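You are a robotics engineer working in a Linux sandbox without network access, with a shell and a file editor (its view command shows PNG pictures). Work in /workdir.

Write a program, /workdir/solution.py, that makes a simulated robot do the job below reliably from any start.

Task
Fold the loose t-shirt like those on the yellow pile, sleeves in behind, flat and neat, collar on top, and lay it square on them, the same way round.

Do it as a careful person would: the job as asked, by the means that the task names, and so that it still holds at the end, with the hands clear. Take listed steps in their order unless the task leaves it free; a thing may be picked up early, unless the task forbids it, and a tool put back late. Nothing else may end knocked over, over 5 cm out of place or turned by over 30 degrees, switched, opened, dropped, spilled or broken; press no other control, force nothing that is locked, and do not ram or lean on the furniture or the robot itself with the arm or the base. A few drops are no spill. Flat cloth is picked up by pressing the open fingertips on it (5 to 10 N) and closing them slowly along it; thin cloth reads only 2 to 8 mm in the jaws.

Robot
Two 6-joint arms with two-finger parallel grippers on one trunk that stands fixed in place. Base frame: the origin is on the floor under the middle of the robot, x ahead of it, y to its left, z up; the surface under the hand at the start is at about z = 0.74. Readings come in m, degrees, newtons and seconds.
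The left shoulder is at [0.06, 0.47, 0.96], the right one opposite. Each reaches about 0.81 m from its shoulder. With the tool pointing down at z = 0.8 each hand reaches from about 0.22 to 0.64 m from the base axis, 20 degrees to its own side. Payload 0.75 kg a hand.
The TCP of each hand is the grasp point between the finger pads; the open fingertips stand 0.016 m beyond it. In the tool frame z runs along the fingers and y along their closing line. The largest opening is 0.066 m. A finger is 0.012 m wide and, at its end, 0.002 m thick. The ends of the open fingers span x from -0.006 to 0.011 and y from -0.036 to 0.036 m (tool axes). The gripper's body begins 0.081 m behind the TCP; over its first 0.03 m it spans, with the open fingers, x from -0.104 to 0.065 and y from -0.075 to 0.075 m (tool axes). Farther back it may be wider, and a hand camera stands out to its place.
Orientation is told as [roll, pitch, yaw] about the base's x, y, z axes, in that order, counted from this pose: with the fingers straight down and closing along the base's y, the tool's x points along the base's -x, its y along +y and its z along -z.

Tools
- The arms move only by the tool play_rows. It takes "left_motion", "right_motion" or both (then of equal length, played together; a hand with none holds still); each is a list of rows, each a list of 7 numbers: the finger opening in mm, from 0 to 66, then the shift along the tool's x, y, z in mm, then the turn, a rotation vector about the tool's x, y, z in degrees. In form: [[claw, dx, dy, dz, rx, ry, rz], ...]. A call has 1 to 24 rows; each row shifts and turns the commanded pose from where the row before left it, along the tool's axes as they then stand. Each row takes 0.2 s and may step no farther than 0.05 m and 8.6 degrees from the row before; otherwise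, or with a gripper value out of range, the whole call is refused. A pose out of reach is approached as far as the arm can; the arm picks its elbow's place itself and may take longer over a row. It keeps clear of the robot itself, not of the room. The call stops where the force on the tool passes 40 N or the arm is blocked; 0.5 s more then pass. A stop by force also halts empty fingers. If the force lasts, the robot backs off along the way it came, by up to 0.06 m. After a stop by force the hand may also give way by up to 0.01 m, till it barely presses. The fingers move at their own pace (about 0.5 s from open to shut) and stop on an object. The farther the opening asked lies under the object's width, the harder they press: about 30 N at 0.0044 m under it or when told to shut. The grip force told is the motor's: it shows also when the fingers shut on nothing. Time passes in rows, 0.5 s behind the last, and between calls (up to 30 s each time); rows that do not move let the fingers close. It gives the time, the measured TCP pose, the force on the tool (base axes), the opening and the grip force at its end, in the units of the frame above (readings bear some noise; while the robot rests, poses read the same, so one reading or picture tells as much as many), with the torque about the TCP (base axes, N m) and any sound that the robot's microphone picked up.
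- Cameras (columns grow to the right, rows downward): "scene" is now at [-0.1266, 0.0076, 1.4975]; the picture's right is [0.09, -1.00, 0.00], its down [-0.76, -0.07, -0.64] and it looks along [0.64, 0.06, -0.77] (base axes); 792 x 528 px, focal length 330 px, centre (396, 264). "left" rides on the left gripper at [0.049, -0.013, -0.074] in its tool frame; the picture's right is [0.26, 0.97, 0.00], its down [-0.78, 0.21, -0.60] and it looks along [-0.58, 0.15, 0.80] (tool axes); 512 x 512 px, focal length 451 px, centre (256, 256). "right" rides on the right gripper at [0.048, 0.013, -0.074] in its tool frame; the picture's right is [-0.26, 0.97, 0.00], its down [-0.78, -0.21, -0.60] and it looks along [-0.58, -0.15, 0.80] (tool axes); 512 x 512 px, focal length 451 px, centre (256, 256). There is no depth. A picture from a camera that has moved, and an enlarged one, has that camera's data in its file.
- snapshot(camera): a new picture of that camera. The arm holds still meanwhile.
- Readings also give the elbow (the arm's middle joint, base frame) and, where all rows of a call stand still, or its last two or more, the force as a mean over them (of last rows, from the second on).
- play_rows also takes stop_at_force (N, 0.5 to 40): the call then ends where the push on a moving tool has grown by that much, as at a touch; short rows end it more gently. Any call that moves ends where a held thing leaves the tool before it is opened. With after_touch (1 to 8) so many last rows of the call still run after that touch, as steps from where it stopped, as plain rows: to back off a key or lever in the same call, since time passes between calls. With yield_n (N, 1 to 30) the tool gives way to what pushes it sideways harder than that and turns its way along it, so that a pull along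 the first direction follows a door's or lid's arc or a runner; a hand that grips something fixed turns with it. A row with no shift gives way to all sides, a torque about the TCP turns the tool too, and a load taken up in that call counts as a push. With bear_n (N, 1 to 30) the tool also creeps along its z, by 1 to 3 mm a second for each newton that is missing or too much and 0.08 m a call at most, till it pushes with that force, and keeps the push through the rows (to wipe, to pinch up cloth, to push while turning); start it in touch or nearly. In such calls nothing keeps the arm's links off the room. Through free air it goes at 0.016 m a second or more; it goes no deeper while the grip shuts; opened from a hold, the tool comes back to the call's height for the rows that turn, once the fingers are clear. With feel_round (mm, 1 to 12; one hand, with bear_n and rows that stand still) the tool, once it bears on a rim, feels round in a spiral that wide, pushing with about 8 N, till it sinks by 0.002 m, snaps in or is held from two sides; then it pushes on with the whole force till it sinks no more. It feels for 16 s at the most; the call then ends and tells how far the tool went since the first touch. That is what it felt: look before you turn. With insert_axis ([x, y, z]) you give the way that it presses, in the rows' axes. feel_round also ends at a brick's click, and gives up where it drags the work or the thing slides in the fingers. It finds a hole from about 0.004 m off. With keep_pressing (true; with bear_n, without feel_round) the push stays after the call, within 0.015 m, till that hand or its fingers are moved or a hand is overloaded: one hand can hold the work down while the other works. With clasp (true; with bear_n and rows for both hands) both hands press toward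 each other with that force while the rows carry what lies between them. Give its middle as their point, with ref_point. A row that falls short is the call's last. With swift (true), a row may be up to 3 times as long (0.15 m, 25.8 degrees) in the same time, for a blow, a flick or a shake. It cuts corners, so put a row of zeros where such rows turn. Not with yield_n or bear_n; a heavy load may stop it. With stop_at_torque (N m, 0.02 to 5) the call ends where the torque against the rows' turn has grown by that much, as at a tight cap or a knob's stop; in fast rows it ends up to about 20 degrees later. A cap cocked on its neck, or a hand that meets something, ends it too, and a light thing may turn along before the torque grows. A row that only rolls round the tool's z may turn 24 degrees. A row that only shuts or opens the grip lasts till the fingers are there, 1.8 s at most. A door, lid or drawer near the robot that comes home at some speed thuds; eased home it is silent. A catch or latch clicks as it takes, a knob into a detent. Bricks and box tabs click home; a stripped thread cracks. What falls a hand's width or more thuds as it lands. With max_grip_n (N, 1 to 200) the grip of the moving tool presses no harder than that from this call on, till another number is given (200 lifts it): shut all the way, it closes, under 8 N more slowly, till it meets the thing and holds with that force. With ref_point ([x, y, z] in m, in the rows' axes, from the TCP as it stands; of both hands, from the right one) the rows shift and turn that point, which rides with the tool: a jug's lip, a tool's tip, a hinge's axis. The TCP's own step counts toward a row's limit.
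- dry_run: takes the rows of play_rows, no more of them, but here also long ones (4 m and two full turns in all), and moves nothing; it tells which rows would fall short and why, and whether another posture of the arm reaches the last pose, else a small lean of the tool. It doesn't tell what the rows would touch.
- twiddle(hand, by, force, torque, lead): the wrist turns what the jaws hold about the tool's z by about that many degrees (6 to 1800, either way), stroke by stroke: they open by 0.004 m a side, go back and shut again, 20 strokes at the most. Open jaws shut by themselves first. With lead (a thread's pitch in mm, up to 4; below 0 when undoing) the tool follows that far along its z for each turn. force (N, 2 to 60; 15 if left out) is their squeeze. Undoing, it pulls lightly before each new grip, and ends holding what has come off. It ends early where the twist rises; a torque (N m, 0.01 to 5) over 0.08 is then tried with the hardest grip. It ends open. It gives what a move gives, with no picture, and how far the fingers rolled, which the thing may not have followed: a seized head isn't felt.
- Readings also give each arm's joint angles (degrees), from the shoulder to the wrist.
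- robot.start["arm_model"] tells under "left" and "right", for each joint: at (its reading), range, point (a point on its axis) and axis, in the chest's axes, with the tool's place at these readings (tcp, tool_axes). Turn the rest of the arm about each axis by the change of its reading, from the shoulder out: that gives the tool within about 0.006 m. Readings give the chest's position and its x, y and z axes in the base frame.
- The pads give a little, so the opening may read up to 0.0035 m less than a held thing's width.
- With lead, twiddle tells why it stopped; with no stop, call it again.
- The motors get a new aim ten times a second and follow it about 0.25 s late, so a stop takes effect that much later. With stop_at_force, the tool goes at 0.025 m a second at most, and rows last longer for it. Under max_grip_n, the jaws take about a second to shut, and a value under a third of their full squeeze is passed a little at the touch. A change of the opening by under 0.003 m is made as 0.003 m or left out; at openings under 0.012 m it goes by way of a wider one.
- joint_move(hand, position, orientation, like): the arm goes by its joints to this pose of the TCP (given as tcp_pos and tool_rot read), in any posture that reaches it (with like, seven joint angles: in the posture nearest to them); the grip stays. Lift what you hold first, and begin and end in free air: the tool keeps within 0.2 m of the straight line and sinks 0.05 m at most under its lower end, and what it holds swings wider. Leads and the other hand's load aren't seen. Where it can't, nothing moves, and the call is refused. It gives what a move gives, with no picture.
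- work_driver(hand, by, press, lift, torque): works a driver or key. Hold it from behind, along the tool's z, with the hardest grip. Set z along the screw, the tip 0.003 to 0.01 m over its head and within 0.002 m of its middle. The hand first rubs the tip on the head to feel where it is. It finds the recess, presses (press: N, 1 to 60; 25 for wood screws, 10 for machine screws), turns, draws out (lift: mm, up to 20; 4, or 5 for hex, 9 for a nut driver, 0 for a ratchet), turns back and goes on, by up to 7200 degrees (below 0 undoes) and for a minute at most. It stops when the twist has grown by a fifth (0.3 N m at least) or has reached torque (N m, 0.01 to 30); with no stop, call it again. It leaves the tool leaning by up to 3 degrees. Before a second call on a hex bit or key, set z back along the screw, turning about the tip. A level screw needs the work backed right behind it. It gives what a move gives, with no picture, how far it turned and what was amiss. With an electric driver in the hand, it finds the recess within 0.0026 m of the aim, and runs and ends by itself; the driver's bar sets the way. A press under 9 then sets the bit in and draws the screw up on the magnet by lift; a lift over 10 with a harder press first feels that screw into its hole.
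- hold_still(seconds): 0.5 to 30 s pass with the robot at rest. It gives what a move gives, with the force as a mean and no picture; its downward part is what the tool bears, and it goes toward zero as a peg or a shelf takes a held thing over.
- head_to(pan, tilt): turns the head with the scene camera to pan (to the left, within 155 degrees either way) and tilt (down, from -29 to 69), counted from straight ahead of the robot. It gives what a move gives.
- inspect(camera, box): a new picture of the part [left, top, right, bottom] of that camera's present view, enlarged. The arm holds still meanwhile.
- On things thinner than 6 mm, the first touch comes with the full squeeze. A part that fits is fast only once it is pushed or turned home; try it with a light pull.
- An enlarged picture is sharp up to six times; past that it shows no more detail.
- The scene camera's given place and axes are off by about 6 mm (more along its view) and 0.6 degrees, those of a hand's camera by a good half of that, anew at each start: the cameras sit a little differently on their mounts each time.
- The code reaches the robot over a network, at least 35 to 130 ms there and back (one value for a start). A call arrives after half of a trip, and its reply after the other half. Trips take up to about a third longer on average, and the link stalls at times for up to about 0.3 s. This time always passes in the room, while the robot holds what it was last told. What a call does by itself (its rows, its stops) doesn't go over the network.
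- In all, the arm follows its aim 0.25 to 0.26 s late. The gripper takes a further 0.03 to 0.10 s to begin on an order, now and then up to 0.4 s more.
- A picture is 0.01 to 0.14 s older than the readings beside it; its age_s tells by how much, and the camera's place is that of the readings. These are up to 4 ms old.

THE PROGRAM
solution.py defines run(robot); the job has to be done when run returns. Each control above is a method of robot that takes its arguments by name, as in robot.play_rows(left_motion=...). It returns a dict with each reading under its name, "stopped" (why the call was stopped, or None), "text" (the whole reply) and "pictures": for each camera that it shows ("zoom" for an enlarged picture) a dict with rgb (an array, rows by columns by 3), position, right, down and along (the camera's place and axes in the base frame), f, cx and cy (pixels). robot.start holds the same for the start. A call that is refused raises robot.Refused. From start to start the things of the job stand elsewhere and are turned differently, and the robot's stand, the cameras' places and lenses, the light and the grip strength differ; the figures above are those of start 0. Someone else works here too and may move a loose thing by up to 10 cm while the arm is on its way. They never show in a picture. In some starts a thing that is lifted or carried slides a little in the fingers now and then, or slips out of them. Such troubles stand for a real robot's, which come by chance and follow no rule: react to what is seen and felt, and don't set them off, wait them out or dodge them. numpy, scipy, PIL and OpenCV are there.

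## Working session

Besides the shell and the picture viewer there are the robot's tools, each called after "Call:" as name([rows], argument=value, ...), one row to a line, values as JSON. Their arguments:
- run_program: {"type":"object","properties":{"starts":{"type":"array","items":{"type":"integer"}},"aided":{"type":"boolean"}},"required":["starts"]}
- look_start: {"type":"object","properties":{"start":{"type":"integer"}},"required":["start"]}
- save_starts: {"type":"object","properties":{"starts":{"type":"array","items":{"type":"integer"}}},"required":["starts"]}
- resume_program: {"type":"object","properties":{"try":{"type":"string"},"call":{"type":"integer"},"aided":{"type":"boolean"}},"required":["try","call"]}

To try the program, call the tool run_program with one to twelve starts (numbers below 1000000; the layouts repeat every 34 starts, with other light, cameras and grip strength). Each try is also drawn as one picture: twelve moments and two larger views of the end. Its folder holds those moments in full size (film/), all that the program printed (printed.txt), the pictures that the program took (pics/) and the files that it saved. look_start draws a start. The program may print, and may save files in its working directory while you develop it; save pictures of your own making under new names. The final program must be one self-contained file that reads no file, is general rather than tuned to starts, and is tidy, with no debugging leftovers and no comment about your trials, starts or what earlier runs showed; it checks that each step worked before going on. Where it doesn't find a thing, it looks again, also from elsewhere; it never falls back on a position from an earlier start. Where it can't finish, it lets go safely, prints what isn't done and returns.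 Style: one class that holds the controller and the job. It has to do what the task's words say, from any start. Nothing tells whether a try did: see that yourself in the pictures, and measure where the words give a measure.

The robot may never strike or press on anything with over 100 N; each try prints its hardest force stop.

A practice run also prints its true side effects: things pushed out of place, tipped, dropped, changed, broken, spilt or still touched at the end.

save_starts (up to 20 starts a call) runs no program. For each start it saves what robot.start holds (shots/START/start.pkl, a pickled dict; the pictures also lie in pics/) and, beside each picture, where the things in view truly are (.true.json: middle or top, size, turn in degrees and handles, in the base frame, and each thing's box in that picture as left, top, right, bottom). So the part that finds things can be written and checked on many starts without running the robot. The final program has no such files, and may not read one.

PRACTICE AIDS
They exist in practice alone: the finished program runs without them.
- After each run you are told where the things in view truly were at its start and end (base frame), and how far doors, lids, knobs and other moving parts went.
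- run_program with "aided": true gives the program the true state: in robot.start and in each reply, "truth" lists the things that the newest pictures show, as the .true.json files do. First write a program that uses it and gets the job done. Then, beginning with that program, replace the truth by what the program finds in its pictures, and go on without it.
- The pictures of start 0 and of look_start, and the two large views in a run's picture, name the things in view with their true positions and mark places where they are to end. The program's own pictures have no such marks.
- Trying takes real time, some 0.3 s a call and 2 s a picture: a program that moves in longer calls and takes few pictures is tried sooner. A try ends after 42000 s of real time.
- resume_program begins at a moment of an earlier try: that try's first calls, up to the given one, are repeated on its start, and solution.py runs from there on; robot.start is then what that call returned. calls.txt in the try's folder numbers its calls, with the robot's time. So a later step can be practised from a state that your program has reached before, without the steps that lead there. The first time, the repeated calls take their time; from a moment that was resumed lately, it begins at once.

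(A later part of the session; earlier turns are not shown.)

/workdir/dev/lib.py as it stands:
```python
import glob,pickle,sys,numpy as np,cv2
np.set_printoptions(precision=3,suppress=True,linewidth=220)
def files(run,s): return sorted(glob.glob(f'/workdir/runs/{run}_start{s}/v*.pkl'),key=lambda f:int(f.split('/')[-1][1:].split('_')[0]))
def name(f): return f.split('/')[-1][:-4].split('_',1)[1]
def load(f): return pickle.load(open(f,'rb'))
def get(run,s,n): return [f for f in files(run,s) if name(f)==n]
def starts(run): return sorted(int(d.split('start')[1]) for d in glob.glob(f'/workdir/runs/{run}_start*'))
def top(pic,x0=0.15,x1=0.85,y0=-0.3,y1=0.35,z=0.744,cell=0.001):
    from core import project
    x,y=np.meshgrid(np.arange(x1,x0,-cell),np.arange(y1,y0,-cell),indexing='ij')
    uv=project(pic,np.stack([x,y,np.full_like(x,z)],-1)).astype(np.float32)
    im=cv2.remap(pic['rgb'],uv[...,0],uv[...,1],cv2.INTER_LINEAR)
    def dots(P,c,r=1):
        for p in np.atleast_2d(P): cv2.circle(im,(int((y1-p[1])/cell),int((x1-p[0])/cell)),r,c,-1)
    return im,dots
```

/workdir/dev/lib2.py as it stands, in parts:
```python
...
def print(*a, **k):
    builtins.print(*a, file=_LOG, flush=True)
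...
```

```bash
cd /workdir/dev; cat devlog.py e14.py; head -c 600 ids.py; ls /workdir /workdir/runs | head -100
```

```text
import pickle, sys, time, traceback
np.set_printoptions(precision=3, suppress=True, linewidth=220)
_LOG = open('log.txt', 'w')
class Dev(ShirtFolder):
    k = 0; t0 = time.time(); stage = ''
    TAGS = {'fold_first_side': 'A', 'fold_second_side': 'B', 'fold_in_half': 'H', 'lay_on_pile': 'L', 'put_pile_back': 'P', 'check_stack': 'C'}
    def note(self, *words):
        print(*[w.round(1) if isinstance(w, np.ndarray) and w.size and np.abs(w).max() > 3 and len(w) != 3 else w for w in words], file=_LOG, flush=True)
    def insist(self, step):
        self.stage = self.TAGS.get(step.__name__, 'X'); self.note('#### step', step.__name__); return super().insist(step)
    def save(self, name, pic):
        self.k += 1
        pickle.dump({'pic': pic, 'read': {k: v for k, v in self.reading.items() if k != 'pictures'}, 'outline': self.outline, 'truth': self.robot.truth}, open(f'v{self.k:02d}_{name}.pkl', 'wb'))
    def table_picture(self, name=None):
        name = self.stage + (name or {'look': 'look', 'check_unmoved': 'hover'}.get(sys._getframe(1).f_code.co_name, 'held'))
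        pic = super().table_picture(); self.save(name, pic)
        self.note(f'== v{self.k:02d} {name} call={self.robot.n} t={self.reading["time"]:.0f} real={time.time()-self.t0:.0f}')
        if 'hover' in name: return pic
        for t in self.robot.truth or []:
            if 'loose' in t['name']: self.note('   truth', {k: v for k, v in t.items() if k not in ('box', 'name')})
        self.note('   piles', [(t['centre'], round(t['yaw'] + 90)) for t in self.robot.truth or [] if t['name'] == 'folded t-shirt'])
        return pic
    shot = table_picture
    def hand_picture(self, hand, name='above'):
        pic = super().hand_picture(hand); self.save(f'{self.stage}{name}_{hand}', pic); return pic
    def shots(self, hands, name):
        for hand in hands: self.save(f'{self.stage}{name}_{hand}', self.robot.snapshot(camera=hand)['pictures'][hand])
    def play(self, path, *a):
        want = dict(path[-1]); ok = super().play(path, *a); l = self.reading
        text = [x for x in l['text'].split('\n') if x and not x.startswith(('left_', 'right_', 'time', 'chest', 'head', 'left joints', 'right joints', 'stops so far', 'truth'))]
        self.note(f'  #{self.robot.n} n={len(path)}', *[f"{h[0]}:{self.pose(h)[0]} e={(1000*(self.pose(h)[0]-want[h][0])).round().astype(int)} F={np.round(l[h+'_wrist_force']).astype(int)} g={1000*self.gap(h):.1f}" for h in want], text or l['stopped'] or '')
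        return ok
class Counter:
    def __init__(s, robot): s._r = robot; s.n = 0; s.start = robot.start; s.Refused = robot.Refused; s.truth = None
    def __getattr__(s, name):
        def call(**kw):
            s.n += 1; r = getattr(s._r, name)(**kw); s.truth = r.get('truth'); return r
        return call
def run(robot):
    sid = start_id(robot); job = Dev(Counter(robot))
    k = [0,1,2,3,4,5,8,9,12,14,16,19].index(sid)
    job.GRIP = (*((0.040, 0.028, 34), (0.047, 0.031, 34), (0.044, 0.028, 20), (0.040, 0.030, 45))[k % 4], *((4, 0.7), (6, 0.7), (5, 0.3))[k % 3])
    job.note('start', sid, job.GRIP)
    try: job.work()
    except Exception: job.note(traceback.format_exc())
IDS={0: [0.304, 0.182, 1.07, 0.277, -0.087, 1.05], 1: [0.323, 0.146, 1.042, 0.33, -0.13, 1.038], 2: [0.321, 0.151, 1.048, 0.33, -0.129, 1.038], 3: [0.324, 0.144, 1.016, 0.282, -0.064, 1.032], 4: [0.359, 0.214, 0.993, 0.281, -0.072, 1.066], 5: [0.325, 0.142, 1.059, 0.337, -0.109, 0.993], 6: [0.374, 0.188, 1.009, 0.335, -0.114, 0.99], 7: [0.352, 0.225, 0.981, 0.398, -0.127, 0.968], 8: [0.345, 0.237, 1.027, 0.399, -0.125, 0.968], 9: [0.322, 0.148, 1.044, 0.273, -0.098, 1.063], 10: [0.361, 0.211, 1.028, 0.335, -0.116, 1.044], 11: [0.32, 0.152, 1.046, 0.338, -0.108, 1.026], 12: [0.322, 0.146, 1.027/workdir:
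dev
pics
runs
shots
solution.py
start0
view

/workdir/runs:
002_start0
003_start0
003_start1
003_start2
003_start3
004_start0
004_start1
004_start2
004_start3
004_start4
004_start5
005_start0
005_start1
005_start2
005_start3
005_start4
005_start5
005_start6
005_start7
005_start8
005_start9
006_start0
006_start1
006_start10
006_start11
006_start2
006_start3
006_start4
006_start5
006_start6
006_start7
006_start8
006_start9
007_start0
007_start1
007_start10
007_start11
007_start2
007_start3
007_start4
007_start5
007_start6
007_start7
007_start8
007_start9
008_start0
008_start1
008_start10
008_start11
008_start2
008_start3
008_start4
008_start5
008_start6
008_start7
008_start8
008_start9
009_start0
009_start1
009_start10
009_start11
009_start2
009_start3
009_start4
009_start5
009_start6
009_start7
009_start8
009_start9
010_start10
010_start11
010_start12
010_start13
010_start14
010_start15
010_start16
010_start17
010_start18
010_start19
010_start8
010_start9
011_start10
011_start11
011_start12
011_start13
011_start14
011_start15
011_start16
011_start17
011_start18
```

```bash
cd /workdir/dev; sed -n 295,400p job.py
```

```text
        raise Setback("the shirt does not slide to where the hands can work on it")

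    def shut(self, bites, press):
        """Close the fingers slowly while they bear on the cloth; False if the robot stopped early."""
        rows = [{} for _ in range(int(max(1000 * self.gap(hand) - 9 for hand in bites) / 5) + 3)]
        for hand, bite in bites.items():
            (tip, axes, gap), at = self.goal[hand], self.pose(hand)[0]
            tip = np.r_[tip[:2], at[2] - press * give(hand, at)]
            gaps = [*np.linspace(min(gap, max(1000 * self.gap(hand), 9)), 9, len(rows) - 1), 0]
            for row, gap, closed in zip(rows, gaps, gaps[0] - np.maximum(gaps, 9)):
                row[hand] = tip - bite.scoop * closed / 2000 * heading(bite.out), axes, gap
        return self.play(rows)

    def pinch(self, bites):
        """Take the cloth with both hands; a hand that shuts on nothing tries once more."""
        def over(hands, height, press=0.0):
            poses = {}
            for hand in hands:
                bite = bites[hand]
                tip = bite.middle + bite.shift
                dip = 1.9 + 1.6 * away(hand, tip) @ heading(bite.out) + bite.dip
                dip += self.DIPS[self.misses[hand] % len(self.DIPS)]
                axes = turn(heading(bite.out + 90), dip) @ level(hand, tip, bite.yaw, bite.lean)
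                if height:
                    tip = tip + (height + bite.top) * UP
                else:
                    touch = 0.007 * np.hypot(*axes[:2, 2])      # leaning fingers touch with their edge
                    tip = tip + (touch - press * give(hand, tip)) * UP - 0.005 * away(hand, tip)
                poses[hand] = tip, axes, 1000 * bite.width
            return poses

        todo = list(bites)
        for hand in todo:
            bites[hand].shift = self.offset[hand]
        self.move([over(todo, 0.075), over(todo, 0.02)])
        above = self.check_unmoved()
        for hand in todo:
            self.aim(hand, bites[hand], above)
            self.offset[hand] = bites[hand].shift
        for press in (1, 1.2):
            self.move([over(todo, height) for height in (0.018, 0.008, 0)] + [over(todo, 0, 0.85)] * 2)
            self.shots(todo, "pressed")  # dev
            any(self.shut({hand: bites[hand] for hand in todo}, press) for _ in range(3))
            self.shots(todo, "pinched")  # dev
            todo = [hand for hand in todo if self.gap(hand) < self.HELD]
            if not todo:
                self.trail = [{hand: (self.pose(hand)[0] + 0.004 * UP, self.goal[hand][1], 0) for hand in bites}]
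                return
            before = {hand: bites[hand].shift for hand in todo}
            for hand in todo:
                self.misses[hand] += 1
            self.move([over(todo, 0.012), over(todo, 0.04), over(todo, 0.02)])
            above = self.table_picture()
            for hand in todo:
                self.aim(hand, bites[hand], above)
            if any(np.linalg.norm(bites[hand].shift - before[hand]) > 0.015 for hand in todo):
                break
        raise Setback("the fingers get no hold of the cloth")

    def carry(self, stations, step=0.046, commit=0):
        """Take held cloth along. If it slips out before the last commit stations, lay it back as it was."""
        while stations:
            count = len(stations)
            if not self.move(stations, step):
                count = 1 + np.argmin([np.linalg.norm(s["left"][0] - self.pose("left")[0]) for s in stations])
            self.trail, stations = self.trail + stations[:count], stations[count:]
            if min(map(self.gap, self.trail[0])) < self.HELD and len(stations) >= commit:
                raise Setback("the cloth slips out of the fingers")

    def let_go(self):
        """Lay what the hands still hold back the way it has come."""
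        if any(gap == 0 for _, _, gap in self.goal.values()):
            self.move(self.trail[::-1], 0.03)
            self.release()

    def release(self, wipe=0.0, ways=(0, 0), opening=26):
        """Open the hands and lift them; on the way they can wipe the pinched edge flat along these headings."""
        self.trail = []
        steps = ((0, 0), (0, 0), (0.4, 0.004), (0.8, 0.016), (1, 0.04), (1, 0.08))
        self.move([{hand: (tip + share * wipe * heading(way) + up * UP, axes, max(gap, opening))
                    for (hand, (tip, axes, gap)), way in zip(self.goal.items(), ways)} for share, up in steps])

    # Folding

    def half_width(self, u):
        """Of the folded shirt; the lower half is a little narrower, so that it stays hidden."""
        return self.shirt["half"] * (0.525 + 0.025 * np.asarray(u) / self.shirt["length"])

    def excess_width(self, frame, side):
        """How far the held fold lies outside its place, at the sleeve and at the hem; None if it is hidden."""
        points = border(self.table_picture(), TABLE + 0.003)
        points = points[distances(points, self.outline) < 0.2]
        u, v = local(frame, points).T
        resting = points[(side * v < 0.03) & (u < 0.46)]
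        if len(resting) < 40:
            return None
        shift, angle, _ = register(self.outline, resting[::2], place(frame, 0.2, 0)[:2], 0.012)
        u, v = local(np.r_[place(frame, 0.2, 0)[:2] + shift, frame[2] + angle], points).T + [[0.2], [0]]
        fold = (np.abs(side * v - 0.11) < 0.045) & (u > 0.02) & (u < 0.385)
        if fold.sum() < 40 or np.ptp(u[fold]) < 0.08:
            return None
        at = np.array([0.36, 0.02])
        self.note("rest", len(resting), 1000 * shift, round(angle, 1), fold.sum(), round(u[fold].max(), 2))
        return side * np.polyval(fit_line(u[fold], v[fold]), at) - self.half_width(at)

    def fold_side(self, frame, side):
```

```bash
cd /workdir/dev; cat rows.py t34.py t36.py t37.py t38.py t35.py; ls /workdir/runs/015_start2; sed -n '/step lay_on_pile/,/step put_pile/p' /workdir/runs/015_start2/log.txt | cut -c1-220
```

```text
"""rows.py run size starts(comma) name[:index]@x,y,z,r ...  : raw crops, one row a start"""
import glob,pickle,sys,numpy as np,cv2
from show import *
from core import project
run,size=sys.argv[1],int(sys.argv[2]); ims=[];names=[]; cols=len(sys.argv[4:])
if sys.argv[-1].isdigit(): cols=int(sys.argv.pop())
for s in sys.argv[3].split(','):
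    fs=sorted(glob.glob(f'/workdir/runs/{run}_start{s}/v*.pkl'),key=lambda f:int(f.split('/')[-1][1:].split('_')[0]))
    for a in sys.argv[4:]:
        n,_,c=a.partition('@'); n,_,i=n.partition(':')
        try: f=[f for f in fs if f.endswith('_'+n+'.pkl')][int(i or 0)]
        except IndexError: ims.append(np.zeros((50,50,3),np.uint8)); names.append(''); continue
        d=pickle.load(open(f,'rb')); p=d['pic']; im=p['rgb']
        if c:
            c=[float(x) for x in c.split(',')]
            if len(c)==1: c=[t for t in d['truth'] if 'loose' in t['name']][0]['centre']+c
            u,v=project(p,c[:3]).astype(int); r=int(c[3]*p['f']/np.linalg.norm(p['position']-c[:3])); P=r+1200; im=np.pad(im,((P,P),(P,P),(0,0)))[v+P-r:v+P+r,u+P-r:u+P+r]
        ims.append(bright(im)); names.append(f"{s} {f.split('/')[-1][:-4]}")
sheet(ims,names,cols,size,'a.png')
"""final shirt in the frame of the pile's top shirt; slip of that shirt on the one below"""
from lib import *; from core import *
np.set_printoptions(precision=0,suppress=True,linewidth=250)
run=sys.argv[1]
def frames(T): return {round((p['centre'][2]-.75)/.021):np.r_[p['centre'][:2],(p['yaw']+45)%90-45] for p in T if p['name']=='folded t-shirt'}
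for s in starts(run):
    if not get(run,s,'Clook'): continue
    F=[frames(load(f)['truth']) for f in files(run,s) if name(f) in ('Alook','Blook','Hlook','Llook')]; F0=[f for f in F if 2 in f and 1 in f]
    for f in get(run,s,'Plook')[::-1]:
        T=load(f)['truth']; P=frames(T); t=[t for t in T if 'loose' in t['name']]
        if 2 in P and 1 in P and t: break
    t=t[0]; C=1000*local(P[2],np.array(t['corners'])); C=C[np.argsort(np.arctan2(C[:,1],C[:,0]))]
    rel=lambda P: np.r_[1000*local(P[1],P[2]),P[2][2]-P[1][2]]
    print(s,'corners',*C,'neck',1000*local(P[2],np.array(t['neck'])),round(1000*(t['neck'][2]-.802)),'hem',*1000*local(P[2],np.array(t['own_corners'][:2])),'top',round(1000*(t['top_z']-.802)),'slip',rel(P)-(rel(F0[0]) if F0 else 0))
from show import *; from lib import *; from core import *
np.set_printoptions(precision=0,suppress=True,linewidth=250)
def pose(r,h):
    ax=Rotation.from_euler("xyz",r[h+"_tool_rot"],degrees=True).as_matrix()@DOWNWARD
    return r[h+'_tcp_pos']+ax@TIP,ax
run=sys.argv[1]; ims=[];names=[]
for s in starts(run):
    if not get(run,s,'Llast'): continue
    o=[s]
    for n,i in (('Lhover',-1),('Lheld',0),('Lhang',0),('Lhang',1),('Llast',0)):
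        d=load(get(run,s,n)[i]); P=[pose(d['read'],h) for h in HANDS]; e=[find_tips(d['pic'],*p) for p in P]
        T=[p[0]+(0 if x is None else x-.003)*unit(p[1][:,2]*[1,1,0]) for p,x in zip(P,e)]
        o+=['|',n,*[None if x is None else round(1000*x) for x in e],'read',round(1000*np.linalg.norm(P[0][0]-P[1][0])),'seen',round(1000*np.linalg.norm(T[0]-T[1]))]
        if str(s) in sys.argv[2].split(',') and n!='Lhover':
            im=bright(d['pic']['rgb']).copy()
            for p in P: cv2.circle(im,tuple(project(d['pic'],p[0]).astype(int)),3,(0,0,255),-1)
            c=(P[0][0]+P[1][0])/2; u,v=project(d['pic'],c).astype(int); r=int(.13*d['pic']['f']/np.linalg.norm(d['pic']['position']-c)); im=np.pad(im,((r,r),(r,r),(0,0)))[v:v+2*r,u:u+2*r]
            ims.append(im); names.append(f'{s} {n}')
    print(*o)
sheet(ims,names,4,390,'a.png')
from show import *; from lib import *; from core import *
np.set_printoptions(precision=0,suppress=True,linewidth=250)
def pose(r,h):
    ax=Rotation.from_euler("xyz",r[h+"_tool_rot"],degrees=True).as_matrix()@DOWNWARD
    return r[h+'_tcp_pos']+ax@TIP,ax
def rect(pic,fr,z,u0=-.22,u1=.06,w=.16,c=.001):
    u,v=np.meshgrid(np.arange(u1,u0,-c),np.arange(w,-w,-c),indexing='ij'); P=np.stack([u,v],-1)@spin(fr[2]).T+fr[:2]
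    uv=project(pic,np.dstack([P,np.full_like(u,z)])).astype(np.float32); im=bright(cv2.remap(pic['rgb'],uv[...,0],uv[...,1],cv2.INTER_LINEAR)).copy()
    cv2.line(im,(int(w/c),0),(int(w/c),999),(0,0,255),1); cv2.line(im,(0,int((u1+.11)/c)),(999,int((u1+.11)/c)),(0,0,255),1); return im
def pileframe(run,s):
    d0=load(get(run,s,'Alook')[0]); size=fit_box(d0['pic']['position'],outlines(d0['pic'])[1])[1]
    d=load(get(run,s,'Llook')[-1]); o=max(outlines(d['pic'])[:2],key=lambda c:centroid(c)[1]); return fit_box(d['pic']['position'],o,size,-12)
if __name__=='__main__':
  run=sys.argv[1]; ims=[];names=[]
  for s in map(int,sys.argv[2].split(',')):
    fr,size=pileframe(run,s); top=TABLE+size[2]
    for n,i,z in (('Lhang',1,top-.012),('Lheld',1,top+.012),('Clook',0,top+.012)):
        ims.append(rect(load(get(run,s,n)[i])['pic'],fr,z)); names.append(f'{s} {n}')
  sheet(ims,names,6,265,'a.png')
from t37 import *
run=sys.argv[1]
for s in starts(run):
    if not get(run,s,'Llast'): continue
    fr,size=pileframe(run,s); top=TABLE+size[2]; o=[s]; fs=files(run,s); k=fs.index(get(run,s,'Lhang')[-1])
    P=[p for f in get(run,s,'Llook')[-1:]+fs[k-1:k+1] for p in load(f)['truth'] if p['name']=='folded t-shirt' and p['centre'][2]>.79 and p['centre'][1]<.3]
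    tf=np.r_[P[0]['centre'][:2],(P[0]['yaw']+45)%90-45] if P else fr
    for f in [f for f in fs[k:] if name(f) in ('Lheld','Clook')]:
        d=load(f); m=find_print(d['pic'],fr,top+.03)
        L=None if m is None else find_fold(d['pic'],fr,local(fr,m),top+.012)
        t=[t for t in d['truth'] if 'loose' in t['name']][0]; C=local(tf,np.array(t['corners'])); C=C[np.argsort(C[:,0])[:2]]; T=np.polyfit(C[:,1],C[:,0],1)
        o+=['|',None if L is None else 1000*np.polyval(L,[.065,-.065]),1000*np.polyval(T,[.065,-.065])]
    print(*o)
"""lengths from the fold: neck, end corners, hem's own corners; width of the open end"""
from lib import *; from core import *
np.set_printoptions(precision=0,suppress=True,linewidth=250)
def pose(r,h):
    ax=Rotation.from_euler("xyz",r[h+"_tool_rot"],degrees=True).as_matrix()@DOWNWARD
    return r[h+'_tcp_pos']+ax@TIP,ax
run=sys.argv[1]
for s in starts(run):
    o=[s]; fs=files(run,s); first=get(run,s,'Labove_left')
    if not first: continue
    pre=[f for f in fs[:fs.index(first[0])] if name(f)=='Llook'][-1]
    for n,f in (('pre',[pre]),('hang',get(run,s,'Lhang')[-1:]),('last',get(run,s,'Llast')),('end',get(run,s,'Clook'))):
        if not f: continue
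        d=load(f[0]); t=[t for t in d['truth'] if 'loose' in t['name']][0]; C=np.array(t['corners']); N=np.array(t['neck']); H=np.array(t['own_corners'][:2])
        C=C[np.argsort(-np.linalg.norm(C-N,axis=1))]; F=C[:2].mean(0); ax=unit(C[2:].mean(0)-F); E=C[2:][np.argsort(-C[2:,1])]
        T=np.array([pose(d['read'],h)[0] for h in HANDS])
        if n=='hang': o+=['| hang',1000*(T[:,2]-C[:2][np.argsort(-C[:2,1]),2])]; continue
        o+=['|',n,'neck',round(1000*(N-F)@ax),'end',1000*(E-F)@ax,'hem',1000*(H-F)@ax,'w',round(1000*np.linalg.norm(E[0]-E[1]))]
        if n=='last': o+=['tips',round(1000*np.linalg.norm(T[0]-T[1])),'h',1000*(T[:,2]-.802)]
    print(*o)
calls.txt
film
film.png
log.txt
pics
printed.txt
solution.py
v01_Alook.pkl
v02_Aabove_left.pkl
v03_Aabove_right.pkl
v04_Ahover.pkl
v05_Alook.pkl
v06_Ahover.pkl
v07_Aabove_left.pkl
v08_Aabove_right.pkl
v09_Apressed_left.pkl
v10_Apressed_right.pkl
v11_Apinched_left.pkl
v12_Apinched_right.pkl
v13_Aheld.pkl
v14_Alook.pkl
v15_Blook.pkl
v16_Bhover.pkl
v17_Blook.pkl
v18_Bhover.pkl
v19_Babove_left.pkl
v20_Babove_right.pkl
v21_Bpressed_left.pkl
v22_Bpressed_right.pkl
v23_Bpinched_left.pkl
v24_Bpinched_right.pkl
v25_Bheld.pkl
v26_Bheld.pkl
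v27_Bheld.pkl
v28_Blook.pkl
v29_Hlook.pkl
v30_Hhover.pkl
v31_Hlook.pkl
v32_Hhover.pkl
v33_Habove_left.pkl
v34_Habove_right.pkl
v35_Hpressed_left.pkl
v36_Hpressed_right.pkl
v37_Hpinched_left.pkl
v38_Hpinched_right.pkl
v39_Hheld.pkl
v40_Hheld.pkl
v41_Hlook.pkl
v42_Llook.pkl
v43_Lhover.pkl
v44_Llook.pkl
v45_Lhover.pkl
v46_Llook.pkl
v47_Lhover.pkl
v48_Llook.pkl
v49_Lhover.pkl
v50_Labove_left.pkl
v51_Labove_right.pkl
v52_Lpressed_left.pkl
v53_Lpressed_right.pkl
v54_Lpinched_left.pkl
v55_Lpinched_right.pkl
v56_Lheld.pkl
v57_Llifted_left.pkl
v58_Llifted_right.pkl
v59_Lhang.pkl
v60_Lhang.pkl
v61_Lheld.pkl
v62_Lheld.pkl
v63_Llast.pkl
v64_Clook.pkl
v65_Plook.pkl
v66_Phover.pkl
v67_Plook.pkl
v68_Phover.pkl
v69_Plook.pkl
v70_Phover.pkl
v71_Plook.pkl
#### step lay_on_pile
  #78 n=2 l:[0.284 0.489 1.042] e=[ 4 -1 -3] F=[4 0 1] g=38.0 r:[ 0.303 -0.299  1.03 ] e=[ 3  1 -5] F=[2 1 0] g=38.0 
== v42 Llook call=79 t=130 real=2379
   truth {'centre': [0.504, -0.007, 0.752], 'corners': [[0.403, 0.079, 0.758], [0.411, -0.096, 0.75], [0.609, -0.101, 0.747], [0.613, 0.081, 0.745]], 'top_z': 0.784, 'own_corners': [[0.604, -0.016, 0.747], [0.6, 0.031, 0
   piles [([0.478, 0.44, 0.792], 1), ([0.485, 0.434, 0.771], 2), ([0.487, 0.438, 0.75], -1)]
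pile [ 0.473  0.453 -2.473] [0.19  0.166 0.063]
folded [ 0.509  0.004 -0.132] [-106.8   84.9 -102.4  -85.1  102.3  -92.5  106.9   92.6]
bring [   0.071    0.128 -180.132]
  #80 n=18 r:[0.497 0.003 0.791] e=[1 0 5] F=[-4 -5  2] g=64.0 
== v43 Lhover call=81 t=134 real=2391
moved 0 912
  #82 n=24 r:[ 0.441 -0.07   0.747] e=[ 1 14 14] F=[ 4  8 14] g=63.5 
  #83 n=22 r:[ 0.441 -0.127  0.807] e=[ -4  -2 -19] F=[ 0  1 -3] g=64.0 
  #84 n=8 l:[0.282 0.489 1.042] e=[ 2 -1 -3] F=[2 0 1] g=38.0 r:[ 0.302 -0.299  1.031] e=[ 2  1 -4] F=[3 3 1] g=38.0 
== v44 Llook call=85 t=148 real=2907
   truth {'centre': [0.44, -0.104, 0.751], 'corners': [[0.321, -0.175, 0.744], [0.528, -0.202, 0.762], [0.546, -0.028, 0.75], [0.35, 0.004, 0.747]], 'top_z': 0.779, 'own_corners': [[0.343, -0.082, 0.746], [0.343, -0.128,
   piles [([0.478, 0.44, 0.792], 1), ([0.485, 0.434, 0.771], 2), ([0.487, 0.438, 0.75], -1)]
pile [ 0.473  0.453 -2.454] [0.19  0.166 0.063]
folded [  0.432  -0.092 172.057] [-119.3   84.3 -108.6  -84.6  112.2  -93.1  115.7   93.4]
bring [-0.006  0.032 -7.943]
  #86 n=9 r:[ 0.44  -0.095  0.792] e=[ 2 -1  6] F=[-2 -3  2] g=64.0 
== v45 Lhover call=87 t=150 real=2916
moved 0 969
  #88 n=11 r:[ 0.441 -0.126  0.807] e=[ -4  -1 -19] F=[ 0  0 -3] g=64.0 
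  #89 n=8 l:[0.281 0.489 1.042] e=[ 1 -1 -3] F=[1 0 0] g=38.0 r:[ 0.304 -0.3    1.033] e=[ 4  0 -2] F=[4 3 1] g=38.2 
== v46 Llook call=90 t=156 real=3023
   truth {'centre': [0.444, -0.133, 0.751], 'corners': [[0.338, -0.04, 0.747], [0.336, -0.221, 0.744], [0.545, -0.217, 0.761], [0.537, -0.043, 0.751]], 'top_z': 0.779, 'own_corners': [[0.344, -0.126, 0.746], [0.351, -0.1
   piles [([0.478, 0.44, 0.792], 1), ([0.485, 0.434, 0.771], 2), ([0.487, 0.438, 0.75], -1)]
pile [ 0.473  0.453 -2.417] [0.19  0.166 0.063]
folded [  0.435  -0.122 180.305] [-119.7   85.3 -107.9  -85.5  110.9  -92.7  116.7   92.9]
bring [-0.003  0.002  0.305]
bring pile [0.073 0.27  9.583]
  #91 n=8 l:[0.474 0.443 0.832] e=[ 2 -2  4] F=[2 0 2] g=62.0 
== v47 Lhover call=92 t=158 real=3029
moved 1 958
  #93 n=1 l:[0.474 0.443 0.824] e=[ 3 -2  4] F=[1 0 2] g=62.0 
  #94 n=1 l:[0.475 0.442 0.817] e=[ 4 -3  4] F=[1 0 1] g=62.0 
  #95 n=1 l:[0.474 0.442 0.81 ] e=[ 3 -3  4] F=[ 2 -1  2] g=62.0 
  #96 n=1 l:[0.475 0.442 0.804] e=[ 4 -3  5] F=[2 0 2] g=62.0 
  #97 n=1 l:[0.476 0.442 0.799] e=[ 4 -3  7] F=[1 0 6] g=62.0 
  #98 n=1 l:[0.476 0.442 0.796] e=[ 5 -3 11] F=[-4  0 15] g=62.0 
top 0.05506018417364722 0.04387642687740412
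  #99 n=20 l:[0.397 0.178 0.863] e=[ -2   3 -13] F=[-2  1 -3] g=62.0 
  #100 n=10 l:[0.282 0.488 1.038] e=[ 2 -2 -7] F=[ 0 -1 -3] g=38.0 r:[ 0.302 -0.302  1.033] e=[ 2 -2 -2] F=[3 1 0] g=38.2 
== v48 Llook call=101 t=172 real=3087
   truth {'centre': [0.444, -0.133, 0.751], 'corners': [[0.338, -0.04, 0.747], [0.336, -0.221, 0.744], [0.545, -0.217, 0.761], [0.537, -0.043, 0.751]], 'top_z': 0.779, 'own_corners': [[0.344, -0.126, 0.746], [0.351, -0.1
   piles [([0.404, 0.174, 0.792], -7), ([0.406, 0.163, 0.771], -6)]
pile [ 0.397  0.183 -8.4  ] [0.19  0.166 0.063]
bring pile [-0.003 -0.     3.6  ]
corner left 26 89
corner right 28 -91
  #102 n=15 l:[ 0.352 -0.058  0.779] e=[0 1 2] F=[-4  5  1] g=62.0 r:[ 0.352 -0.195  0.782] e=[-1  2  5] F=[-4 -2  3] g=63.3 
== v49 Lhover call=103 t=176 real=3100
moved 0 740
aim left 58 [ 6.3 11.3] [4.8 3.3] 1.0
tips left -0.014999999999999979 [ -2.881 -18.087   0.   ]
aim right 53 [  8. -20.] [  5.2 -21. ] 1.0
tips right -0.00499999999999997 [-5.029  6.669  0.   ]
  #106 n=5 l:[ 0.351 -0.07   0.747] e=[ 3 -5 12] F=[-1  3  8] g=62.0 r:[ 0.349 -0.188  0.747] e=[2 5 8] F=[-2 -1  6] g=63.3 
  #109 n=13 l:[ 0.356 -0.074  0.75 ] e=[ 1 -6 14] F=[-1  0  7] g=7.7 r:[ 0.357 -0.184  0.748] e=[3 6 9] F=[-4 -1  7] g=7.5 
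  #112 n=6 l:[ 0.368 -0.065  0.827] e=[ -7   3 -24] F=[-2  0 -3] g=7.5 r:[ 0.369 -0.188  0.84 ] e=[ -6   1 -11] F=[ 0  1 -3] g=7.0 
== v56 Lheld call=113 t=211 real=4757
   truth {'centre': [0.42, -0.133, 0.783], 'corners': [[0.365, -0.047, 0.831], [0.368, -0.217, 0.846], [0.507, -0.218, 0.759], [0.506, -0.047, 0.752]], 'top_z': 0.865, 'own_corners': [[0.362, -0.12, 0.845], [0.362, -0.17
   piles [([0.406, 0.163, 0.771], -6), ([0.404, 0.174, 0.792], -7), ([0.412, 0.166, 0.75], -9)]
lift check 145 -24
  #116 n=7 l:[ 0.359 -0.074  0.993] e=[  0  -2 -18] F=[ 6 -8  1] g=7.3 r:[ 0.358 -0.186  1.006] e=[ 1  1 -5] F=[5 1 0] g=7.0 
== v59 Lhang call=117 t=214 real=4868
   truth {'centre': [0.365, -0.139, 0.924], 'corners': [[0.344, -0.052, 0.934], [0.353, -0.221, 0.948], [0.396, -0.227, 0.834], [0.382, -0.053, 0.855]], 'top_z': 1.03, 'own_corners': [[0.338, -0.131, 1.003], [0.355, -0.1
   piles [([0.404, 0.174, 0.792], -7), ([0.406, 0.163, 0.771], -6), ([0.412, 0.166, 0.75], -9)]
  #118 n=14 l:[0.27  0.251 0.96 ] e=[-1 -2  6] F=[0 0 2] g=7.3 r:[0.249 0.141 0.961] e=[1 0 7] F=[1 1 1] g=7.0 
== v60 Lhang call=119 t=217 real=5037
   truth {'centre': [0.259, 0.192, 0.88], 'corners': [[0.231, 0.107, 0.956], [0.27, 0.108, 0.782], [0.285, 0.282, 0.807], [0.249, 0.28, 0.862]], 'top_z': 0.989, 'own_corners': [[0.256, 0.195, 0.972], [0.25, 0.153, 0.972]
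   piles [([0.404, 0.174, 0.792], -7), ([0.406, 0.163, 0.771], -6), ([0.412, 0.166, 0.75], -9)]
  #120 n=13 l:[0.425 0.226 0.836] e=[-4 -4  2] F=[-4  1  2] g=7.3 r:[0.404 0.117 0.838] e=[-3  0  4] F=[-4 -6  2] g=7.0 
== v61 Lheld call=121 t=221 real=5202
   truth {'centre': [0.357, 0.175, 0.817], 'corners': [[0.26, 0.101, 0.804], [0.405, 0.081, 0.819], [0.428, 0.249, 0.819], [0.284, 0.277, 0.799]], 'top_z': 0.865, 'own_corners': [[0.413, 0.175, 0.849], [0.408, 0.13, 0.85
   piles [([0.404, 0.174, 0.792], -7), ([0.406, 0.163, 0.771], -6), ([0.412, 0.166, 0.75], -9)]
short [-55.3  -2.7] u 25.0 34.33651557953145
  #122 n=4 l:[0.456 0.222 0.835] e=[-3 -3  1] F=[-5  1  2] g=7.3 r:[0.433 0.114 0.838] e=[-3  2  4] F=[-7 -7  1] g=7.0 
== v62 Lheld call=123 t=222 real=5271
   truth {'centre': [0.385, 0.173, 0.818], 'corners': [[0.282, 0.104, 0.813], [0.432, 0.078, 0.818], [0.459, 0.245, 0.819], [0.312, 0.278, 0.811]], 'top_z': 0.865, 'own_corners': [[0.444, 0.171, 0.849], [0.438, 0.127, 0.
   piles [([0.404, 0.174, 0.792], -7), ([0.406, 0.163, 0.771], -6), ([0.412, 0.166, 0.75], -9)]
short [-26.   -0.8] u 55.0 4.987684254120561
  #124 n=1 l:[0.46  0.222 0.835] e=[-3 -3  1] F=[-6  0  2] g=7.3 r:[0.439 0.114 0.837] e=[-2  2  4] F=[-6 -8  1] g=7.0 
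== v63 Llast call=125 t=224 real=5325
   truth {'centre': [0.39, 0.172, 0.818], 'corners': [[0.287, 0.104, 0.813], [0.438, 0.078, 0.817], [0.464, 0.244, 0.819], [0.317, 0.277, 0.811]], 'top_z': 0.865, 'own_corners': [[0.449, 0.17, 0.849], [0.443, 0.126, 0.85
   piles [([0.404, 0.174, 0.792], -7), ([0.406, 0.163, 0.771], -6), ([0.412, 0.166, 0.75], -9)]
  #126 n=6 l:[0.489 0.231 0.898] e=[ -4  -3 -16] F=[-1 -1 -4] g=40.3 r:[0.464 0.094 0.885] e=[ -2  -1 -29] F=[ 0  0 -3] g=40.0 
#### step check_stack
  #127 n=11 l:[0.279 0.489 1.037] e=[-1 -1 -8] F=[-1 -2 -4] g=37.2 r:[ 0.303 -0.298  1.033] e=[ 3  2 -2] F=[4 4 1] g=37.0 
== v64 Clook call=128 t=229 real=5418
   truth {'centre': [0.395, 0.172, 0.814], 'corners': [[0.286, 0.104, 0.813], [0.483, 0.063, 0.809], [0.521, 0.23, 0.811], [0.317, 0.277, 0.81]], 'top_z': 0.843, 'own_corners': [[0.496, 0.163, 0.812], [0.491, 0.117, 0.81
   piles [([0.404, 0.174, 0.792], -7), ([0.406, 0.163, 0.771], -6)]
pile [ 0.397  0.182 -9.863] [0.19  0.166 0.088]
stack [-17.1   2.1] [-9.7  1.   7.4  9.7]
#### step put_pile_back
```

```bash
cd /workdir/dev; python3 rows.py 015 390 2,16,0 Lhang:0@0.36,-0.13,0.93,0.17 Lheld:1@0.4,0.17,0.81,0.19 Llast:0@0.4,0.17,0.81,0.19 Clook:0@0.4,0.17,0.81,0.17 4; python3 t34.py 015 | sed 's/\. */ /g; s/  */ /g'; python3 t35.py 015 | sed 's/\. */ /g; s/  */ /g'
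```

```text
0 corners [-120 -96 ] [ 77 -87 ] [80 74 ] [-126 76 ] neck [61 -4 ] 35 hem [69 13 ] [ 69 -28 ] top 37 slip [23 -4 -2 ]
1 corners [-115 -65 ] [ 86 -96 ] [115 65 ] [-92 98 ] neck [ 74 -18 ] 24 hem [91 10 ] [ 87 -45 ] top 41 slip [-0 -3 0 ]
2 corners [-108 -85 ] [ 93 -101 ] [110 70 ] [-99 92 ] neck [92 -6 ] 13 hem [93 0 ] [ 94 -47 ] top 39 slip [3 1 0 ]
3 corners [-118 -43 ] [ 78 -86 ] [118 63 ] [-79 116 ] neck [ 71 -11 ] 15 hem [80 12 ] [ 80 -28 ] top 42 slip [-0 -4 0 ]
5 corners [-87 -81 ] [122 -85 ] [130 78 ] [-85 96 ] neck [ 84 -14 ] 9 hem [115 5 ] [109 -44 ] top 38 slip [3 4 0 ]
8 corners [-115 -63 ] [ 87 -99 ] [123 63 ] [-74 104 ] neck [ 72 -10 ] 13 hem [103 -8 ] [ 87 -47 ] top 48 slip [1 2 0 ]
9 corners [-126 -83 ] [ 66 -85 ] [72 86 ] [-122 94 ] neck [60 1 ] 28 hem [56 19 ] [ 49 -36 ] top 44 slip [21 -3 -6 ]
12 corners [-113 -73 ] [ 91 -83 ] [102 76 ] [-108 92 ] neck [74 8 ] 22 hem [89 18 ] [ 85 -18 ] top 41 slip [ 8 -3 -6 ]
14 corners [-101 -72 ] [101 -72 ] [118 57 ] [-92 92 ] neck [80 -3 ] 31 hem [94 -1 ] [ 91 -26 ] top 42 slip [-1 -3 -1 ]
16 corners [-106 -111 ] [ 99 -105 ] [105 62 ] [-102 66 ] neck [ 88 -16 ] 18 hem [74 6 ] [ 83 -51 ] top 44 slip [-0 -1 0 ]
19 corners [ -92 -103 ] [ 101 -114 ] [111 64 ] [-93 84 ] neck [75 8 ] 26 hem [81 20 ] [102 -74 ] top 44 slip [ 2 -0 0 ]
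0 | pre neck 212 end [202 206 ] hem [190 190 ] w 180 | hang [171 124 ] | last neck 144 end [157 158 ] hem [149 165 ] w 167 tips 116 h [33 33 ] | end neck 183 end [206 202 ] hem [195 194 ] w 162
1 | pre neck 210 end [201 207 ] hem [199 190 ] w 170 | hang [150 157 ] | last neck 150 end [139 162 ] hem [162 163 ] w 182 tips 105 h [33 34 ] | end neck 180 end [209 204 ] hem [193 198 ] w 164
2 | pre neck 212 end [203 206 ] hem [197 190 ] w 181 | hang [153 179 ] | last neck 130 end [149 155 ] hem [150 152 ] w 168 tips 110 h [33 35 ] | end neck 195 end [206 205 ] hem [196 201 ] w 171
3 | pre neck 211 end [200 206 ] hem [193 188 ] w 180 | hang [133 153 ] | last neck 152 end [169 175 ] hem [157 161 ] w 144 tips 116 h [32 32 ] | end neck 173 end [203 202 ] hem [176 190 ] w 153
4 | pre neck 201 end [201 200 ] hem [202 199 ] w 161
5 | pre neck 209 end [201 200 ] hem [199 198 ] w 181 | hang [131 139 ] | last neck 145 end [142 148 ] hem [161 144 ] w 184 tips 119 h [35 37 ] | end neck 170 end [212 213 ] hem [201 196 ] w 162
8 | pre neck 215 end [203 207 ] hem [191 181 ] w 188 | hang [136 167 ] | last neck 161 end [153 157 ] hem [167 161 ] w 158 tips 116 h [34 34 ] | end neck 168 end [205 200 ] hem [200 190 ] w 165
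9 | pre neck 221 end [212 213 ] hem [191 185 ] w 182 | hang [154 167 ] | last neck 128 end [152 157 ] hem [157 158 ] w 185 tips 133 h [34 34 ] | end neck 176 end [195 192 ] hem [179 174 ] w 167
12 | pre neck 215 end [207 210 ] hem [202 193 ] w 172 | hang [163 169 ] | last neck 134 end [153 165 ] hem [171 167 ] w 166 tips 119 h [32 33 ] | end neck 184 end [208 207 ] hem [198 198 ] w 159
14 | pre neck 206 end [195 200 ] hem [197 184 ] w 178 | hang [156 141 ] | last neck 119 end [143 153 ] hem [133 154 ] w 166 tips 117 h [34 35 ] | end neck 177 end [210 204 ] hem [190 189 ] w 129
16 | pre neck 213 end [203 203 ] hem [198 192 ] w 189 | hang [156 149 ] | last neck 139 end [160 147 ] hem [157 153 ] w 170 tips 112 h [34 31 ] | end neck 192 end [209 201 ] hem [180 187 ] w 166
19 | pre neck 212 end [207 199 ] hem [206 192 ] w 179 | hang [147 134 ] | last neck 118 end [147 136 ] hem [150 153 ] w 200 tips 135 h [36 34 ] | end neck 168 end [199 204 ] hem [171 201 ] w 173
```

View /workdir/view/a.png

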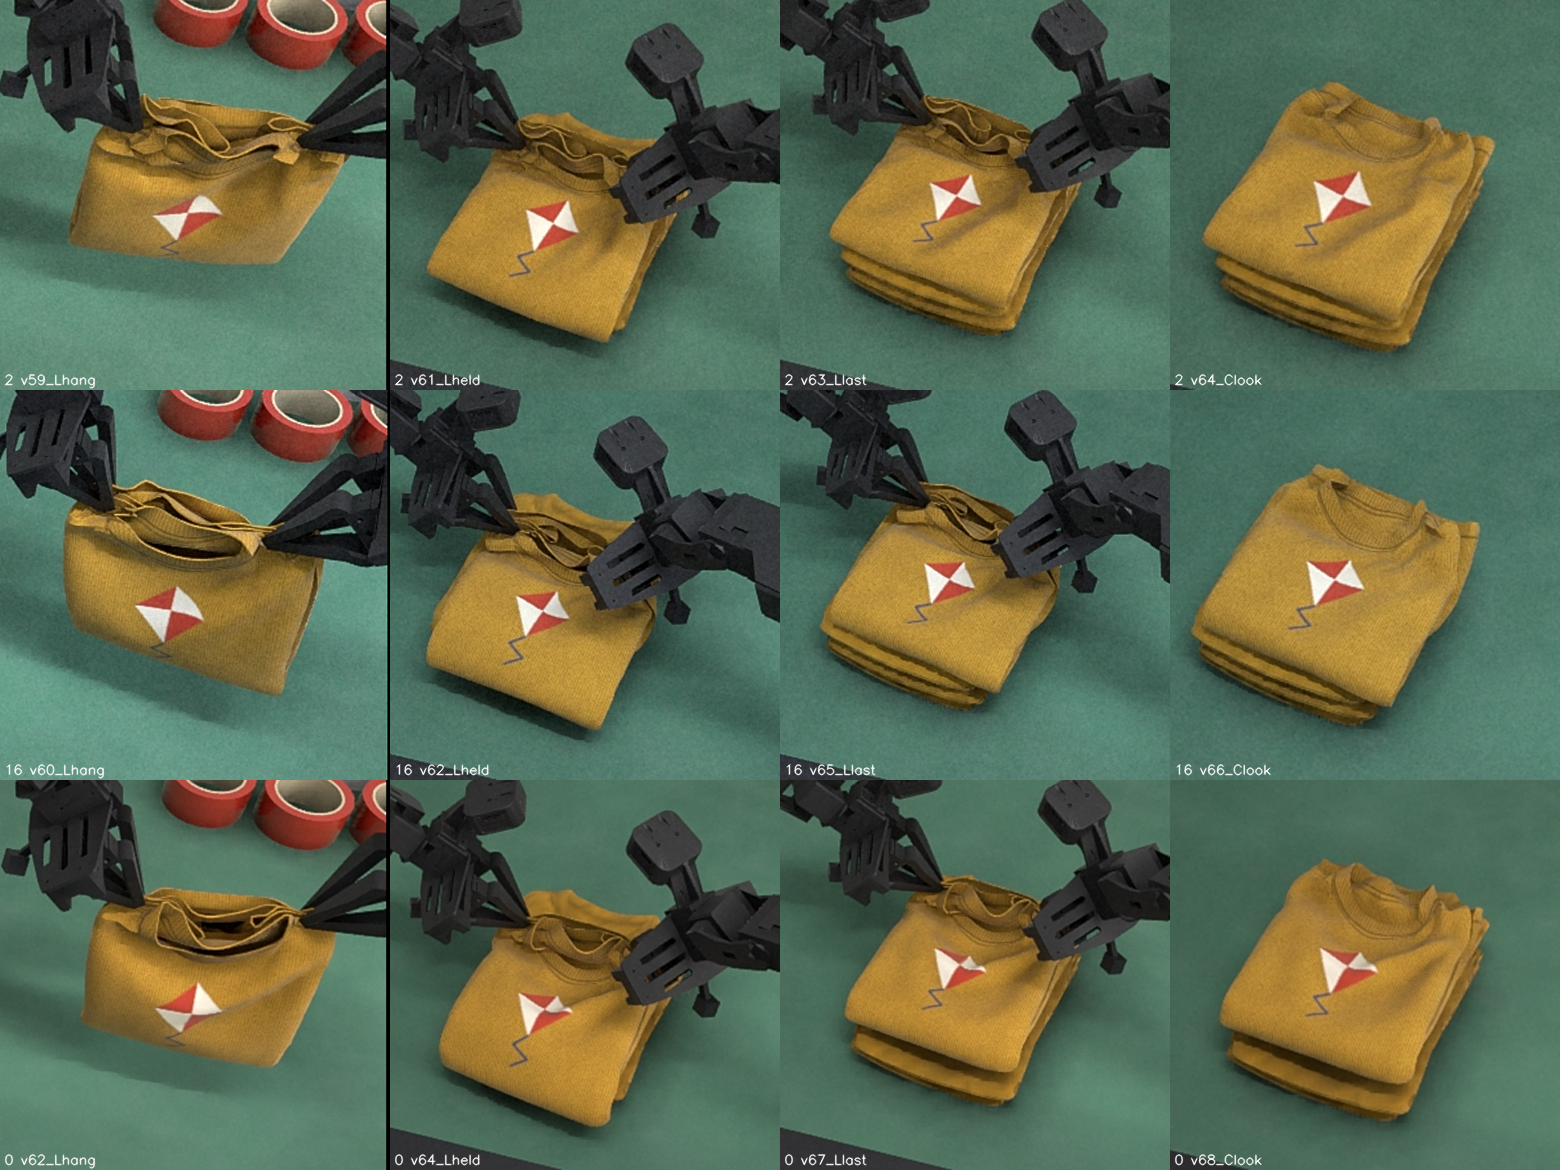

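```bash
cd /workdir/dev; cat lib.py show.py | head -60; python3 - <<'E'
from lib import *
d=load(get('015',2,'Llook')[-1])
for t in d['truth']: print(t)
E
python3 t38.py 015 | sed 's/\. */ /g; s/  */ /g'
```

```text
import glob,pickle,sys,numpy as np,cv2
np.set_printoptions(precision=3,suppress=True,linewidth=220)
def files(run,s): return sorted(glob.glob(f'/workdir/runs/{run}_start{s}/v*.pkl'),key=lambda f:int(f.split('/')[-1][1:].split('_')[0]))
def name(f): return f.split('/')[-1][:-4].split('_',1)[1]
def load(f): return pickle.load(open(f,'rb'))
def get(run,s,n): return [f for f in files(run,s) if name(f)==n]
def starts(run): return sorted(int(d.split('start')[1]) for d in glob.glob(f'/workdir/runs/{run}_start*'))
def top(pic,x0=0.15,x1=0.85,y0=-0.3,y1=0.35,z=0.744,cell=0.001):
    from core import project
    x,y=np.meshgrid(np.arange(x1,x0,-cell),np.arange(y1,y0,-cell),indexing='ij')
    uv=project(pic,np.stack([x,y,np.full_like(x,z)],-1)).astype(np.float32)
    im=cv2.remap(pic['rgb'],uv[...,0],uv[...,1],cv2.INTER_LINEAR)
    def dots(P,c,r=1):
        for p in np.atleast_2d(P): cv2.circle(im,(int((y1-p[1])/cell),int((x1-p[0])/cell)),r,c,-1)
    return im,dots
"""show.py out cols height mode patterns... ; mode raw|ortho; patterns are globs of pkl files under runs/"""
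import sys, glob, pickle, numpy as np, cv2
from geo import ortho
def load(f): return pickle.load(open(f,'rb'))['pic']
def sheet(ims, names, cols, h, out):
    ims=[cv2.resize(i,(int(i.shape[1]*h/i.shape[0]),h),interpolation=cv2.INTER_AREA if i.shape[0]>h else cv2.INTER_CUBIC) for i in ims]
    for i,n in zip(ims,names): cv2.putText(i,n,(4,h-6),0,0.45,(255,255,255),1,cv2.LINE_AA)
    rows=[np.hstack(ims[i:i+cols]) for i in range(0,len(ims),cols)]
    W=max(r.shape[1] for r in rows)
    cv2.imwrite('/workdir/view/'+out,np.vstack([np.pad(r,((0,0),(0,W-r.shape[1]),(0,0))) for r in rows])[...,::-1])
def bright(im):
    g=np.clip(190/max(np.percentile(im[...,0],97),1),0.8,2.0)
    return np.clip(im*g,0,255).astype(np.uint8)
if __name__=='__main__':
    out,cols,h,mode=sys.argv[1],int(sys.argv[2]),int(sys.argv[3]),sys.argv[4]
    files=[f for p in sys.argv[5:] for f in sorted(glob.glob('/workdir/runs/'+p+'.pkl'),key=lambda f:(int(f.split('/')[-2].split('start')[1].split('_')[0]) if 'start' in f.split('/')[-2] else 0,f))]
    ims=[]
    for f in files:
        p=load(f)
        if mode=='raw': im=p['rgb']
        elif mode=='ortho': im=ortho(p,z=0.748,x=(0.2,0.75),y=(-0.24,0.32))
        elif mode=='strip': im=ortho(p,z=0.75,x=(0.2,0.75),y=(-0.16,0.22))
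        elif mode=='pile': im=ortho(p,z=0.81,x=(0.22,0.68),y=(0.24,0.66))
        elif mode=='packet': im=ortho(p,z=0.755,x=(0.2,0.75),y=(-0.15,0.35))
        ims.append(bright(im))
    sheet(ims,[f.split('/')[-2].split('start')[-1]+':'+f.split('/')[-1][:-4] for f in files],cols,h,out)
def tool_of(p,h):
    from lib import rpy2R
    st=pickle.load(open('/workdir/shots/0/start.pkl','rb')); q=st['pictures'][h]
    R=rpy2R(st[h+'_tool_rot']); M=R.T@np.stack([q['right'],q['down'],q['along']],1); o=R.T@(q['position']-st[h+'_tcp_pos'])
    R=np.stack([p['right'],p['down'],p['along']],1)@M.T
    return p['position']-R@o,R
{'name': 'loose t-shirt', 'centre': [0.444, -0.133, 0.751], 'corners': [[0.338, -0.04, 0.747], [0.336, -0.221, 0.744], [0.545, -0.217, 0.761], [0.537, -0.043, 0.751]], 'top_z': 0.779, 'own_corners': [[0.344, -0.126, 0.746], [0.351, -0.172, 0.746], [0.418, -0.091, 0.75], [0.413, -0.187, 0.756]], 'lies_open': 0.27, 'neck': [0.329, -0.13, 0.742]}
{'name': 'watch strap box', 'centre': [0.328, -0.442, 0.748], 'size': [0.11, 0.036, 0.017], 'yaw': -86.0, 'tilt': 0, 'foot_top_z': [0.74, 0.757]}
{'name': 'earphone box', 'centre': [0.428, -0.442, 0.748], 'size': [0.085, 0.046, 0.017], 'yaw': -95.0, 'tilt': 0, 'foot_top_z': [0.74, 0.757]}
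{'name': 'kraft mailer left inner wall', 'centre': [0.343, -0.587, 0.741], 'handles': [[0.343, -0.567, 0.741]], 'moves': 'turns', 'axis': [1.0, 0.0, 0.0], 'pivot': [0.343, -0.615, 0.741], 'now': 0.0, 'shut_open': [90.0, 0.0]}
{'name': 'folded t-shirt', 'centre': [0.404, 0.174, 0.792], 'size': [0.189, 0.229, 0.021], 'yaw': -97.0, 'tilt': 0, 'foot_top_z': [0.782, 0.802]}
{'name': 'folded t-shirt', 'centre': [0.406, 0.163, 0.771], 'size': [0.189, 0.229, 0.021], 'yaw': -96.0, 'tilt': 0, 'foot_top_z': [0.758, 0.783]}
{'name': 'kraft mailer left wall top', 'centre': [0.343, -0.618, 0.741], 'moves': 'turns', 'axis': [1.0, 0.0, 0.0], 'pivot': [0.343, -0.622, 0.741], 'now': 0.0, 'shut_open': [90.0, 0.0]}
0 | [-146 -149 ] [-133 -138 ] | [-120 -120 ] [-114 -124 ] | [-97 -95 ] [-99 -98 ] | [-97 -95 ] [ -99 -104 ]
1 | [-123 -132 ] [-125 -140 ] | [ -93 -102 ] [ -97 -114 ] | [ -93 -101 ] [ -97 -114 ]
2 | [-136 -137 ] [-132 -134 ] | [-107 -105 ] [-105 -112 ] | [-101 -100 ] [-100 -108 ]
3 | [-138 -148 ] [-132 -148 ] | [-104 -125 ] [-103 -131 ] | [ -92 -114 ] [ -92 -122 ] | [ -93 -114 ] [ -92 -123 ]
5 | [-129 -124 ] [-129 -131 ] | [-101 -95 ] [-102 -104 ] | [-84 -79 ] [-85 -88 ] | [-84 -78 ] [-84 -87 ]
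8 | [-111 -138 ] [-106 -138 ] | [ -88 -115 ] [ -93 -125 ] | [ -78 -106 ] [ -82 -116 ] | [ -77 -106 ] [ -82 -115 ]
9 | [-144 -151 ] [-134 -142 ] | [-117 -128 ] [-113 -126 ] | [ -94 -108 ] [ -95 -111 ] | [ -94 -107 ] [ -95 -112 ]
12 | [-141 -154 ] [-130 -147 ] | [-116 -129 ] [-111 -133 ] | [ -93 -106 ] [ -93 -114 ] | [ -91 -106 ] [ -93 -114 ]
14 | [-132 -135 ] [-130 -131 ] | [ -99 -104 ] [-104 -114 ] | [-89 -92 ] [ -93 -103 ] | [-87 -91 ] [ -93 -101 ]
16 | [-143 -134 ] [-141 -134 ] | [-111 -107 ] [-116 -116 ] | [-99 -97 ] [-104 -105 ] | [-98 -97 ] [-104 -105 ]
19 | [-126 -128 ] [-127 -130 ] | [-101 -102 ] [-106 -110 ] | [-90 -91 ] [-94 -93 ] | [-89 -91 ] [-94 -98 ]
```

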